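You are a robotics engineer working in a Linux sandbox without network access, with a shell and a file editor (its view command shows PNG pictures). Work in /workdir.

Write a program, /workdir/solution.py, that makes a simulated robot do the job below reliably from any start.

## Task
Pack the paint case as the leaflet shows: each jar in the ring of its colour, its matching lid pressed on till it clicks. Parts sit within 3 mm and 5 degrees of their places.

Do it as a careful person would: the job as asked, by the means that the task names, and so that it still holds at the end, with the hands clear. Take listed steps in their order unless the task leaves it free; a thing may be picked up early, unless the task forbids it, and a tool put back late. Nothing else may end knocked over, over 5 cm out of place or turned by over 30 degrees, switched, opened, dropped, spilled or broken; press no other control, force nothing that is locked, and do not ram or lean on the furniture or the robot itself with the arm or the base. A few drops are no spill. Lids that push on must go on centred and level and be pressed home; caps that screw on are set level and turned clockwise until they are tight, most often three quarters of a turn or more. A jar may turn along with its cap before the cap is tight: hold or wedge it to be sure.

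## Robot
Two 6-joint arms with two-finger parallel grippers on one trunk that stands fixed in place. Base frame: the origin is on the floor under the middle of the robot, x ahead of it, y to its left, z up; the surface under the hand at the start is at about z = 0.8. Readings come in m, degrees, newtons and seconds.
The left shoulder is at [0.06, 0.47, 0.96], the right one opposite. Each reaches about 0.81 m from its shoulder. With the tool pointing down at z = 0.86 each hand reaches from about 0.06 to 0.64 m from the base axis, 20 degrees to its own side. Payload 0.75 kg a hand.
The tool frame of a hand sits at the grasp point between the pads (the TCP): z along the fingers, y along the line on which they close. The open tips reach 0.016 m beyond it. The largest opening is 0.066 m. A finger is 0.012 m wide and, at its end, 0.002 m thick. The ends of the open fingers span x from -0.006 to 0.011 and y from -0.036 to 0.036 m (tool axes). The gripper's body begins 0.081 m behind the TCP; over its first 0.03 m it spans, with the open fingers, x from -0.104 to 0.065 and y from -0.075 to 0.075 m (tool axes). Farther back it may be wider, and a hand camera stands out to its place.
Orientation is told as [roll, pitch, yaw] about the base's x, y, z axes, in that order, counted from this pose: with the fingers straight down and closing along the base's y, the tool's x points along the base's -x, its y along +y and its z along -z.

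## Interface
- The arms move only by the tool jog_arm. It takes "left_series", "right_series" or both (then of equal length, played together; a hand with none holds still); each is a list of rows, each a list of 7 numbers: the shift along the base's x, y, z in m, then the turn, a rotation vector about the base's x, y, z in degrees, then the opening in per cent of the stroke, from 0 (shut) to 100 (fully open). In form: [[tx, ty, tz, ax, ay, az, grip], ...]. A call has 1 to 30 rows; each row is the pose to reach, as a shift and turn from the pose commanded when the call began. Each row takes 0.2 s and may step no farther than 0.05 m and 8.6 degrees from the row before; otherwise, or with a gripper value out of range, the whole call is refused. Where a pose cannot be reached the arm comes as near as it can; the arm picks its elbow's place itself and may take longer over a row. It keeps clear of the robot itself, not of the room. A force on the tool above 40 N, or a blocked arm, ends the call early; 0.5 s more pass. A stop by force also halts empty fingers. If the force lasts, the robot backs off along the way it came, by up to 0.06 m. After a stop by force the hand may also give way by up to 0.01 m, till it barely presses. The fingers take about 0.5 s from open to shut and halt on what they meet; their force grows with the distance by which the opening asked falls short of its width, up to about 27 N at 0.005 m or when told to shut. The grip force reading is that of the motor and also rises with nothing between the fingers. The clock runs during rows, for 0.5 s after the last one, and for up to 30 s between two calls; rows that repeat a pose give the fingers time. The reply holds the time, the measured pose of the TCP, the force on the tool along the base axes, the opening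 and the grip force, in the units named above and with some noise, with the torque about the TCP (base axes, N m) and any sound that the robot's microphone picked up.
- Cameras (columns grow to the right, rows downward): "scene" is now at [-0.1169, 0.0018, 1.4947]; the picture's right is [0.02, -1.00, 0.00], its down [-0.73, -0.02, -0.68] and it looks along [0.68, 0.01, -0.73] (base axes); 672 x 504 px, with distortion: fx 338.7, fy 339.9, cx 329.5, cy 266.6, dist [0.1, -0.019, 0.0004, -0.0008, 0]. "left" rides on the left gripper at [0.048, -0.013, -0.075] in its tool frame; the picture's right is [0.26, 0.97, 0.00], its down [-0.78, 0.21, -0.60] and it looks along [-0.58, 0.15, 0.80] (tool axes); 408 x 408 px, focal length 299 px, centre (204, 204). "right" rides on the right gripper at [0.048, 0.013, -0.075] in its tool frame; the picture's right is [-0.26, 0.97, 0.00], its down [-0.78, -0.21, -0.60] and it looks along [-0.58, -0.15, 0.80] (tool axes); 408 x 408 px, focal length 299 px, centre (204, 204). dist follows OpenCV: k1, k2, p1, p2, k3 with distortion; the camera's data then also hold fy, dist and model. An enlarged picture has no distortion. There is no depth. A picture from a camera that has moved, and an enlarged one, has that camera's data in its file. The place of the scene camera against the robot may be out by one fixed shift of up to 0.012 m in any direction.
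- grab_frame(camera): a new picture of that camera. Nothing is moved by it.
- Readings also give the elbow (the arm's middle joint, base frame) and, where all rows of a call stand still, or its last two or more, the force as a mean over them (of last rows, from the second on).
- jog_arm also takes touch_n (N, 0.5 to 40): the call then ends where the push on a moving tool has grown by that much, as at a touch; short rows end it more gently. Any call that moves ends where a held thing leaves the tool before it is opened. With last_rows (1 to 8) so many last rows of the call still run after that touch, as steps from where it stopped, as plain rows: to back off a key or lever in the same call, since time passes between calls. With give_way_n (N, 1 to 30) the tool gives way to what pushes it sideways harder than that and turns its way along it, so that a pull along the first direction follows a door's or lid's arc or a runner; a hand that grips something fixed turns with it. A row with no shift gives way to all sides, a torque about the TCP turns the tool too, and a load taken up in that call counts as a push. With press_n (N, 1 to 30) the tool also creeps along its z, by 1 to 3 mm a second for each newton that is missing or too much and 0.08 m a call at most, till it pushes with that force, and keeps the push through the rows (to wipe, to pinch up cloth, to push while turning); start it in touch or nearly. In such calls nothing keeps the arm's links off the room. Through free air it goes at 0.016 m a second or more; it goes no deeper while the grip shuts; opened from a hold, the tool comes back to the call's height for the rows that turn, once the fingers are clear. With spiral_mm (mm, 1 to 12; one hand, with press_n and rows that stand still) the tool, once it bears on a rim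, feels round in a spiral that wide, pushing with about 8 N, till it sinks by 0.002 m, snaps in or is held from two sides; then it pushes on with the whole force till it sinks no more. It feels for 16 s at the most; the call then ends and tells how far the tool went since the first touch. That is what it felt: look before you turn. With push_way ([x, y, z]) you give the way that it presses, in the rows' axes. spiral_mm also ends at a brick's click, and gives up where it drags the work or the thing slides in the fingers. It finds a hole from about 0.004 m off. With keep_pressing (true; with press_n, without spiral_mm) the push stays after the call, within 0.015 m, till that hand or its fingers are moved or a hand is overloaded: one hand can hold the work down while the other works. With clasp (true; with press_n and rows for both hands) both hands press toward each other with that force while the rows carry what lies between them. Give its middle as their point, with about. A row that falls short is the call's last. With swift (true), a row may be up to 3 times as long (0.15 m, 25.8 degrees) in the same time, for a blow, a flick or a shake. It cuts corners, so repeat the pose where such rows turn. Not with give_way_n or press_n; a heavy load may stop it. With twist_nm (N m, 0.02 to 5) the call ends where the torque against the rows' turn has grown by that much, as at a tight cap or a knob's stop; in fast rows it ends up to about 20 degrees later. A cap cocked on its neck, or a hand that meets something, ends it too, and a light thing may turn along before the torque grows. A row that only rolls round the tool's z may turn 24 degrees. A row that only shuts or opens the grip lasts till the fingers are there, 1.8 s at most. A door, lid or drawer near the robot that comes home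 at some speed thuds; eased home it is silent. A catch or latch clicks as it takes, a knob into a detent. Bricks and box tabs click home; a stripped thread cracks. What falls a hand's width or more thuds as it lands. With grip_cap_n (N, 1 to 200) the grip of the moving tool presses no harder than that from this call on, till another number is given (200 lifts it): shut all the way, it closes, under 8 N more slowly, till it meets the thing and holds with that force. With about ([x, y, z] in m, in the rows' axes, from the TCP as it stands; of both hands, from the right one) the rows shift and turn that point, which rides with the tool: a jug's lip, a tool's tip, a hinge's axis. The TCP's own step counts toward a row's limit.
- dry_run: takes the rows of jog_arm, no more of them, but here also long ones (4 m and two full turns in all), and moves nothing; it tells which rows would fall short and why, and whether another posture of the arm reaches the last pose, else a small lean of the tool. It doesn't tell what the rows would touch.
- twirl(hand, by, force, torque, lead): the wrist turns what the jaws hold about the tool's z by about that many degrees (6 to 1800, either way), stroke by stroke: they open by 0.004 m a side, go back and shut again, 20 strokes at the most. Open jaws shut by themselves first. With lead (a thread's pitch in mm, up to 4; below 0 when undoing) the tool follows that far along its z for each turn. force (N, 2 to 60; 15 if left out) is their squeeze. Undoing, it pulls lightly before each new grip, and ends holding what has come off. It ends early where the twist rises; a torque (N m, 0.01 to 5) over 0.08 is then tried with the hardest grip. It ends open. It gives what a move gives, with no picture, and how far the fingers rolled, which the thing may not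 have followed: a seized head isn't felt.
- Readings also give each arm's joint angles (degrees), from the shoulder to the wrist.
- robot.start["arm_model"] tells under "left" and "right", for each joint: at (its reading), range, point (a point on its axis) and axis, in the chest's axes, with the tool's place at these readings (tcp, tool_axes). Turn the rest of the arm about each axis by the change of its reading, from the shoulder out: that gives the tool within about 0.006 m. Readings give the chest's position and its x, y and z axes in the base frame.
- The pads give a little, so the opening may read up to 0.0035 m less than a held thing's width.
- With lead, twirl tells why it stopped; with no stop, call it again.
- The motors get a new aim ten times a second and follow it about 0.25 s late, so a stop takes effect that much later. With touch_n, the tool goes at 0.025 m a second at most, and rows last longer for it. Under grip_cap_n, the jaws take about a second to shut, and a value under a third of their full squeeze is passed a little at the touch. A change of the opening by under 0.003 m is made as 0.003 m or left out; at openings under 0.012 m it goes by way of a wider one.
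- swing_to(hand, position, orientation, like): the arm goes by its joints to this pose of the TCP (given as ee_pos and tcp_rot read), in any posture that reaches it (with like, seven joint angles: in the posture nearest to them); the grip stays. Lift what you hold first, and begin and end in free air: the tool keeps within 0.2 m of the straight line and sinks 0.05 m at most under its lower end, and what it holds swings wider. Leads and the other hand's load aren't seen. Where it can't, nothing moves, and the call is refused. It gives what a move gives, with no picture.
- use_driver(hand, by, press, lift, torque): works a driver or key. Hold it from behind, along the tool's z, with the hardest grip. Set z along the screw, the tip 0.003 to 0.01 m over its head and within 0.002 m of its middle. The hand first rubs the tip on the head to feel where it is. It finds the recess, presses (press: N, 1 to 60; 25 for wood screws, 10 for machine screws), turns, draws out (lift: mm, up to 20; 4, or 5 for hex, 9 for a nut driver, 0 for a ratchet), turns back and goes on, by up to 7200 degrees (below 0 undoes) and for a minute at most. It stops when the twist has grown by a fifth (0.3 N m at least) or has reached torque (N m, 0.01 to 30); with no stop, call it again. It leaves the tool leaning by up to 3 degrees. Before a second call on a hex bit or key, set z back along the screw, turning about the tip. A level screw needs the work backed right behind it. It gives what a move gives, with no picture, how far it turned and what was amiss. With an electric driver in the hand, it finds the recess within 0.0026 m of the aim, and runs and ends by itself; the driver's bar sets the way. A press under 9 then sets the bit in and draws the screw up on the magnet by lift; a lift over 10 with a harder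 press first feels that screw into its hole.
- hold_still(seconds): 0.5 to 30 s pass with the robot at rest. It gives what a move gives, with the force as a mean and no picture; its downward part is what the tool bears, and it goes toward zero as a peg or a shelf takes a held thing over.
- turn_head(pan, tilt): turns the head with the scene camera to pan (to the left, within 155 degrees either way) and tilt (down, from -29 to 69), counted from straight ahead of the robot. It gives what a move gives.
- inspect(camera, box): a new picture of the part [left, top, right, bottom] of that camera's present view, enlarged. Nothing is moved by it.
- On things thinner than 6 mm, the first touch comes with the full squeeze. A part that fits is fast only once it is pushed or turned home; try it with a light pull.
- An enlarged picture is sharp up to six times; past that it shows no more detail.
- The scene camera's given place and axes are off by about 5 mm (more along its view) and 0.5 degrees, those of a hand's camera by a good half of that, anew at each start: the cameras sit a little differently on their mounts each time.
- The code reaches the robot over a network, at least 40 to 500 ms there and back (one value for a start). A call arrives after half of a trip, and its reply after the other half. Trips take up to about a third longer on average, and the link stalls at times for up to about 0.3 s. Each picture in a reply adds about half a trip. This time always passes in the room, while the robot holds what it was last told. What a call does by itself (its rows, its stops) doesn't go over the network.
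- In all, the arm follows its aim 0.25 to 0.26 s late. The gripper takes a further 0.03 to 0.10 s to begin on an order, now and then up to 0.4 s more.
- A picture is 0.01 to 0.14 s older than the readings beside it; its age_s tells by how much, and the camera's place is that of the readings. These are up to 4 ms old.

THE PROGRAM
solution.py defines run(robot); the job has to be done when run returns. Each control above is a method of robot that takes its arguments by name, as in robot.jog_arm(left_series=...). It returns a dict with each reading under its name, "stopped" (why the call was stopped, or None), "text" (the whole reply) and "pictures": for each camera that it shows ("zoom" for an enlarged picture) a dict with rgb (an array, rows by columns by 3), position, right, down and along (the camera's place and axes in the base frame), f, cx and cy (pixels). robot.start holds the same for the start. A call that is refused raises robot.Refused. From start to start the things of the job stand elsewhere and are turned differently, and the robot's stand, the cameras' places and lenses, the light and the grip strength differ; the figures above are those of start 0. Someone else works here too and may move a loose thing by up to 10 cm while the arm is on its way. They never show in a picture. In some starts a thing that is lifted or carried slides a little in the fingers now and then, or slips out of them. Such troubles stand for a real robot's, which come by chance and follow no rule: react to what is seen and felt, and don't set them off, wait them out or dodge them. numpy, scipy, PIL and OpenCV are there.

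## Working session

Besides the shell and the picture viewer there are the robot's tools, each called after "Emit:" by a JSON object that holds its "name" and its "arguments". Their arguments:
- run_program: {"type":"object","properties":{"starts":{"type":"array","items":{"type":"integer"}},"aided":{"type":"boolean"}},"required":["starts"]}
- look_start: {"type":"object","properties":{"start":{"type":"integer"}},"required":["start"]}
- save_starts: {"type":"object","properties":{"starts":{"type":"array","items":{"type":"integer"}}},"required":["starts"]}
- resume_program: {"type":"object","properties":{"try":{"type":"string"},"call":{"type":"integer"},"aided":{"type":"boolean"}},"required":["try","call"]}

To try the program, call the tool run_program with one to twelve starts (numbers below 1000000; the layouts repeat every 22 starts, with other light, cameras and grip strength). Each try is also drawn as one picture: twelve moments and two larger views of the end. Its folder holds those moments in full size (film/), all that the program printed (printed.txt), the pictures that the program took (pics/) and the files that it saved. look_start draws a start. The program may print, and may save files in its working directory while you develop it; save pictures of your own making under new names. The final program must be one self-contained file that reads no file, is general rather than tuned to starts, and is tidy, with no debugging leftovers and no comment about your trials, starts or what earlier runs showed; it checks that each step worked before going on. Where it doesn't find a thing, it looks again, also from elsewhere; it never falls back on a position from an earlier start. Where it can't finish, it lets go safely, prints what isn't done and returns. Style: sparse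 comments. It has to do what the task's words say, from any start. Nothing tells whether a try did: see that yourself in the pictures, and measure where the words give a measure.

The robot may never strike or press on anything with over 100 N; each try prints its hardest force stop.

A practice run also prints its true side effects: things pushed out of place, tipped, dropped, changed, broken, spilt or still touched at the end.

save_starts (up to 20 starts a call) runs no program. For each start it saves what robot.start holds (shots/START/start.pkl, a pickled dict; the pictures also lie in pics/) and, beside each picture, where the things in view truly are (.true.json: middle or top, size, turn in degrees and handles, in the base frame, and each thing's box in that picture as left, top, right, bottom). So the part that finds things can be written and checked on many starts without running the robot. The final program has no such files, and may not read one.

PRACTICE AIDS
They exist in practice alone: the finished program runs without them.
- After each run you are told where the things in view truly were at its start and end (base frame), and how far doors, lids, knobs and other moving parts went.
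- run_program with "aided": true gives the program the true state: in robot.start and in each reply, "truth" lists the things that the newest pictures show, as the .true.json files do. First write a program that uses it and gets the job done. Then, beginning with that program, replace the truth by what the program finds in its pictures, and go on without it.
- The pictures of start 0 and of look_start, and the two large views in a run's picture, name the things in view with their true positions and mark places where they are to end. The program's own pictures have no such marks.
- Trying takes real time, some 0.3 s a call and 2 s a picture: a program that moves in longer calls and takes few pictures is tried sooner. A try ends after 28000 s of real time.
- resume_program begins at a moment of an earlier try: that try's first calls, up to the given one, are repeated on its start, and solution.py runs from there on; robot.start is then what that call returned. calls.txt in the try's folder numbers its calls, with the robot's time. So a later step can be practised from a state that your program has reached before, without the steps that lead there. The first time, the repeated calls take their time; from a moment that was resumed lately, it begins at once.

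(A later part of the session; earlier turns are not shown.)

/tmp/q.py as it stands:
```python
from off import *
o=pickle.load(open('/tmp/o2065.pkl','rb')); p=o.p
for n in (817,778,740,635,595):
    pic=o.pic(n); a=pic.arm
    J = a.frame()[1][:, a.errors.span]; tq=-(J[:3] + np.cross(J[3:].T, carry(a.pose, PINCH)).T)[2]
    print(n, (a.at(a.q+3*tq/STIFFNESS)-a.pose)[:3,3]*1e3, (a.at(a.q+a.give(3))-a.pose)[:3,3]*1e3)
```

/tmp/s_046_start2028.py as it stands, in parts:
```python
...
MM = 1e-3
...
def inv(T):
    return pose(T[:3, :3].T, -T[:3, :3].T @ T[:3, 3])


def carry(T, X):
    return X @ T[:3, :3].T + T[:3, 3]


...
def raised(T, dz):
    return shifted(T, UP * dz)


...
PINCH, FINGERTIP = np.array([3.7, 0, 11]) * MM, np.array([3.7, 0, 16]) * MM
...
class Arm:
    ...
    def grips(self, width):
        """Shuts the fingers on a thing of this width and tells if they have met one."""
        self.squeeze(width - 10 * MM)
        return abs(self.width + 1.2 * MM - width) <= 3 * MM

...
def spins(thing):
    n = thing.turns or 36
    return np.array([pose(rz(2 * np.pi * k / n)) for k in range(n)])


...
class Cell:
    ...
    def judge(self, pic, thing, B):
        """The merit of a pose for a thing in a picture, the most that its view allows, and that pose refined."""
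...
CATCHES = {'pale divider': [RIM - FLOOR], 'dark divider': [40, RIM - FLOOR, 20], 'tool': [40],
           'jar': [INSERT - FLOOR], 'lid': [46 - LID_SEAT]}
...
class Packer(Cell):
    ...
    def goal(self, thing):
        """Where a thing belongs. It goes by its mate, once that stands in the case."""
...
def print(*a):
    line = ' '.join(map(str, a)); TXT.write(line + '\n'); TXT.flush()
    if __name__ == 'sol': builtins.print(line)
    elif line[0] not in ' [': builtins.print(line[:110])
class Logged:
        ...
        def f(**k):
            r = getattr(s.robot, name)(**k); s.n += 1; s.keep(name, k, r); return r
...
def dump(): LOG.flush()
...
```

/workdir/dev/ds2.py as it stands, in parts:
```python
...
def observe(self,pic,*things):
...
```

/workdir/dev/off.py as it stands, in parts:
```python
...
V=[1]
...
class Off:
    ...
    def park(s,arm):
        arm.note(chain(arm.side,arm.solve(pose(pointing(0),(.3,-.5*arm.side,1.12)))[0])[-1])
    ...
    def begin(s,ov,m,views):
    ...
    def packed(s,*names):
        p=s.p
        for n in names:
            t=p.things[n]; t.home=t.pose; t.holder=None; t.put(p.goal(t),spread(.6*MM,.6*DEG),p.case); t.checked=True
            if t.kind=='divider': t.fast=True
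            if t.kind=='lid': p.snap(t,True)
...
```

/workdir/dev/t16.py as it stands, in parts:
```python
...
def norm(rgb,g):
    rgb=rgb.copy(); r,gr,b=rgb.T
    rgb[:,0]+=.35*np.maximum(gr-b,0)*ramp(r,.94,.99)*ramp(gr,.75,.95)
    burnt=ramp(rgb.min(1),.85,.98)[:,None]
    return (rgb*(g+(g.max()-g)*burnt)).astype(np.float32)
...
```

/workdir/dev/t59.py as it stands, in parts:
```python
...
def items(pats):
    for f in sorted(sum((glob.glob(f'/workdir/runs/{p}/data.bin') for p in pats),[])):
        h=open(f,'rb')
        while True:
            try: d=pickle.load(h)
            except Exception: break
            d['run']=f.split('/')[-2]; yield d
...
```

```bash
cd /workdir/dev && cp /tmp/q.py o6.py && python3 o6.py; cat > ds3.py <<'E'
from off import *
V[0]=0; lib.trace=lambda *a:None
os.makedirs('held3',exist_ok=True)
for run in sys.argv[1:]:
    o=Off(run); p=o.p; p.take_stock=lambda anew:None
    F=sorted((int(os.path.basename(f).split('_')[0]),f[:-4].split('_')[-1]) for f in glob.glob(o.dir+'/*.png')); F=[f for f in F if f[0]]
    cam=dict(F); ov=[n for n,c in F if c=='scene'][-1]
    o.begin(ov,ov+1,[[n for n,c in F if c==a][:2] for a in('left','right')]); del p.take_stock; p.map=p.outset=None
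    H=[n for n,c in F if c in('left','right')]; items=[]; last=0
    for a,b,c,d in zip(H,H[1:],H[2:],H[3:]):
        if not(cam[a]==cam[b]==cam[c] and cam.get(a+1)!='zoom' and cam.get(b+1)=='zoom' and cam.get(c+1)=='zoom' and b-a<=4 and c-b<=5): continue
        pic=o.pic(c,36); arm=pic.arm; p.observe(pic,p.case); X=carry(arm.pose,PINCH); found=[]
        for t in p.things.values():
            if not t.grips or np.linalg.norm((p.goal(t)[:3,3]-X)[:2])>(.045 if t.kind=='divider' else .02): continue
            keep=(t.value,t.holder,t.known); B=raised(p.goal(t),((CATCHES.get(t.name) or CATCHES[t.kind])[0]+3)*MM); arm.width=t.grips[0].width-1.2*MM
            v=inv(arm.pose)@B; v=max((v@s for s in spins(t)),key=lambda v:v[1,1]); v[1,3]-=carry(v,t.shape.middle)[1]
            t.value,t.holder=v,arm; m,most,B=p.judge(pic,t,t.pose); found.append((m/max(most,.1),t.name,inv(arm.pose)@B,arm.width)); t.value,t.holder,t.known=keep
        if not found: continue
        m,name,v,w=max(found,key=lambda f:f[0]); items.append(dict(name=name,pics=(a,b,c,d),value=v,width=w,merit=m)); o.packed(name); o.park(arm)
    for t in p.things.values():
        if t.grips: t.known=t.fast=False; t.holder=None
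    pickle.dump((o,items),open(f'held3/{run}.pkl','wb')); print(run,len(items),' '.join(f"{''.join(w[:2] for w in i['name'].split())}:{i['merit']:.2f}" for i in items),flush=True)
E
export OMP_NUM_THREADS=1 OPENBLAS_NUM_THREADS=1
python3 ds3.py 051_start20{44,46,47,48,49,50,51,52,53,54} > /tmp/a.txt 2>&1 & python3 ds3.py 056_start20{55,56,57,58,59,60,61,63,65,66,67} > /tmp/b.txt 2>&1; wait; cat /tmp/a.txt /tmp/b.txt
```

```text
817 [-2.27  2.62 -8.1 ] [ -4.14   5.23 -19.4 ]
778 [-2.11  2.21 -6.76] [ -4.13   4.8  -17.3 ]
740 [-2.23 -2.07 -7.  ] [ -4.62  -4.2  -17.75]
635 [-2.43  2.47 -9.37] [ -4.32   4.75 -21.45]
595 [-2.57  2.23 -8.1 ] [ -5.03   4.17 -19.43]
Traceback (most recent call last):
  File "/workdir/dev/ds3.py", line 7, in <module>
    cam=dict(F); ov=[n for n,c in F if c=='scene'][-1]
                    ~~~~~~~~~~~~~~~~~~~~~~~~~~~~~~^^^^
IndexError: list index out of range
056_start2055 18 padi:0.63 dadi:0.85 mu:0.77 bo:0.70 cu:0.63 so:0.88 reja:0.60 yeja:0.75 grja:0.71 blja:0.70 blja:0.78 whja:0.69 yeli:0.75 reli:0.65 grli:0.60 blli:0.51 blli:0.57 whli:0.55
056_start2056 18 padi:0.83 dadi:0.79 mu:0.69 bo:0.75 cu:0.54 so:0.87 reja:0.58 yeja:0.79 blja:0.65 grja:0.68 whja:0.61 blja:0.54 reli:0.76 yeli:0.68 blli:0.68 whli:0.62 grli:0.59 blli:0.52
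056_start2057 16 padi:0.83 dadi:0.80 bo:0.65 so:0.91 yeja:0.68 blja:0.50 whja:0.69 grja:0.65 blja:0.72 reja:0.67 reli:0.68 yeli:0.51 blli:0.50 whli:0.52 blli:0.66 grli:0.55
056_start2058 18 padi:0.86 dadi:0.78 mu:0.62 bo:0.72 cu:0.48 so:0.89 reja:0.61 yeja:0.80 whja:0.64 blja:0.55 blja:0.76 grja:0.80 reli:0.66 yeli:0.77 whli:0.64 blli:0.53 blli:0.61 grli:0.56
056_start2059 17 padi:0.61 mu:0.77 bo:0.81 cu:0.72 so:0.89 reja:0.56 whja:0.32 blja:0.51 blja:0.47 yeja:0.67 grja:0.72 yeli:0.69 reli:0.77 whli:0.44 blli:0.60 blli:0.49 grli:0.55
056_start2060 18 padi:0.84 dadi:0.83 mu:0.74 bo:0.80 cu:0.59 so:0.89 whja:0.51 grja:0.67 blja:0.46 yeja:0.59 reja:0.51 blja:0.56 whli:0.56 grli:0.67 blli:0.51 yeli:0.69 reli:0.71 blli:0.75
056_start2061 20 padi:0.37 dadi:0.79 mu:0.51 cu:0.32 so:0.87 mu:0.57 mu:0.54 mu:0.54 reja:0.53 yeja:0.64 blja:0.58 whja:0.52 blja:0.66 grja:0.62 reli:0.79 yeli:0.64 blli:0.54 whli:0.43 blli:0.57 grli:0.55
056_start2063 18 padi:0.62 dadi:0.83 mu:0.59 bo:0.62 cu:0.41 so:0.87 reja:0.78 yeja:0.67 blja:0.63 whja:0.73 blja:0.73 grja:0.76 reli:0.61 grli:0.58 yeli:0.82 blli:0.49 whli:0.61 blli:0.68
056_start2065 22 padi:0.89 dadi:0.80 mu:0.67 bo:0.61 cu:0.65 so:0.86 reja:0.51 yeja:0.44 whja:0.34 grja:0.47 blja:0.54 blja:0.51 whli:0.47 yeli:0.77 reli:0.68 grli:0.65 blli:0.52 blja:0.57 blja:0.35 blli:0.64 blli:0.70 blli:0.54
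056_start2066 18 padi:0.76 dadi:0.76 mu:0.73 bo:0.77 cu:0.60 so:0.88 yeja:0.58 whja:0.65 blja:0.49 blja:0.67 reja:0.57 grja:0.77 yeli:0.62 whli:0.65 blli:0.57 blli:0.70 reli:0.76 grli:0.54
056_start2067 19 padi:0.71 dadi:0.82 mu:0.65 bo:0.67 cu:0.45 so:0.90 so:0.90 reja:0.74 whja:0.63 grja:0.61 yeja:0.70 blja:0.69 blja:0.67 reli:0.66 grli:0.54 whli:0.54 blli:0.61 yeli:0.59 blli:0.43
```

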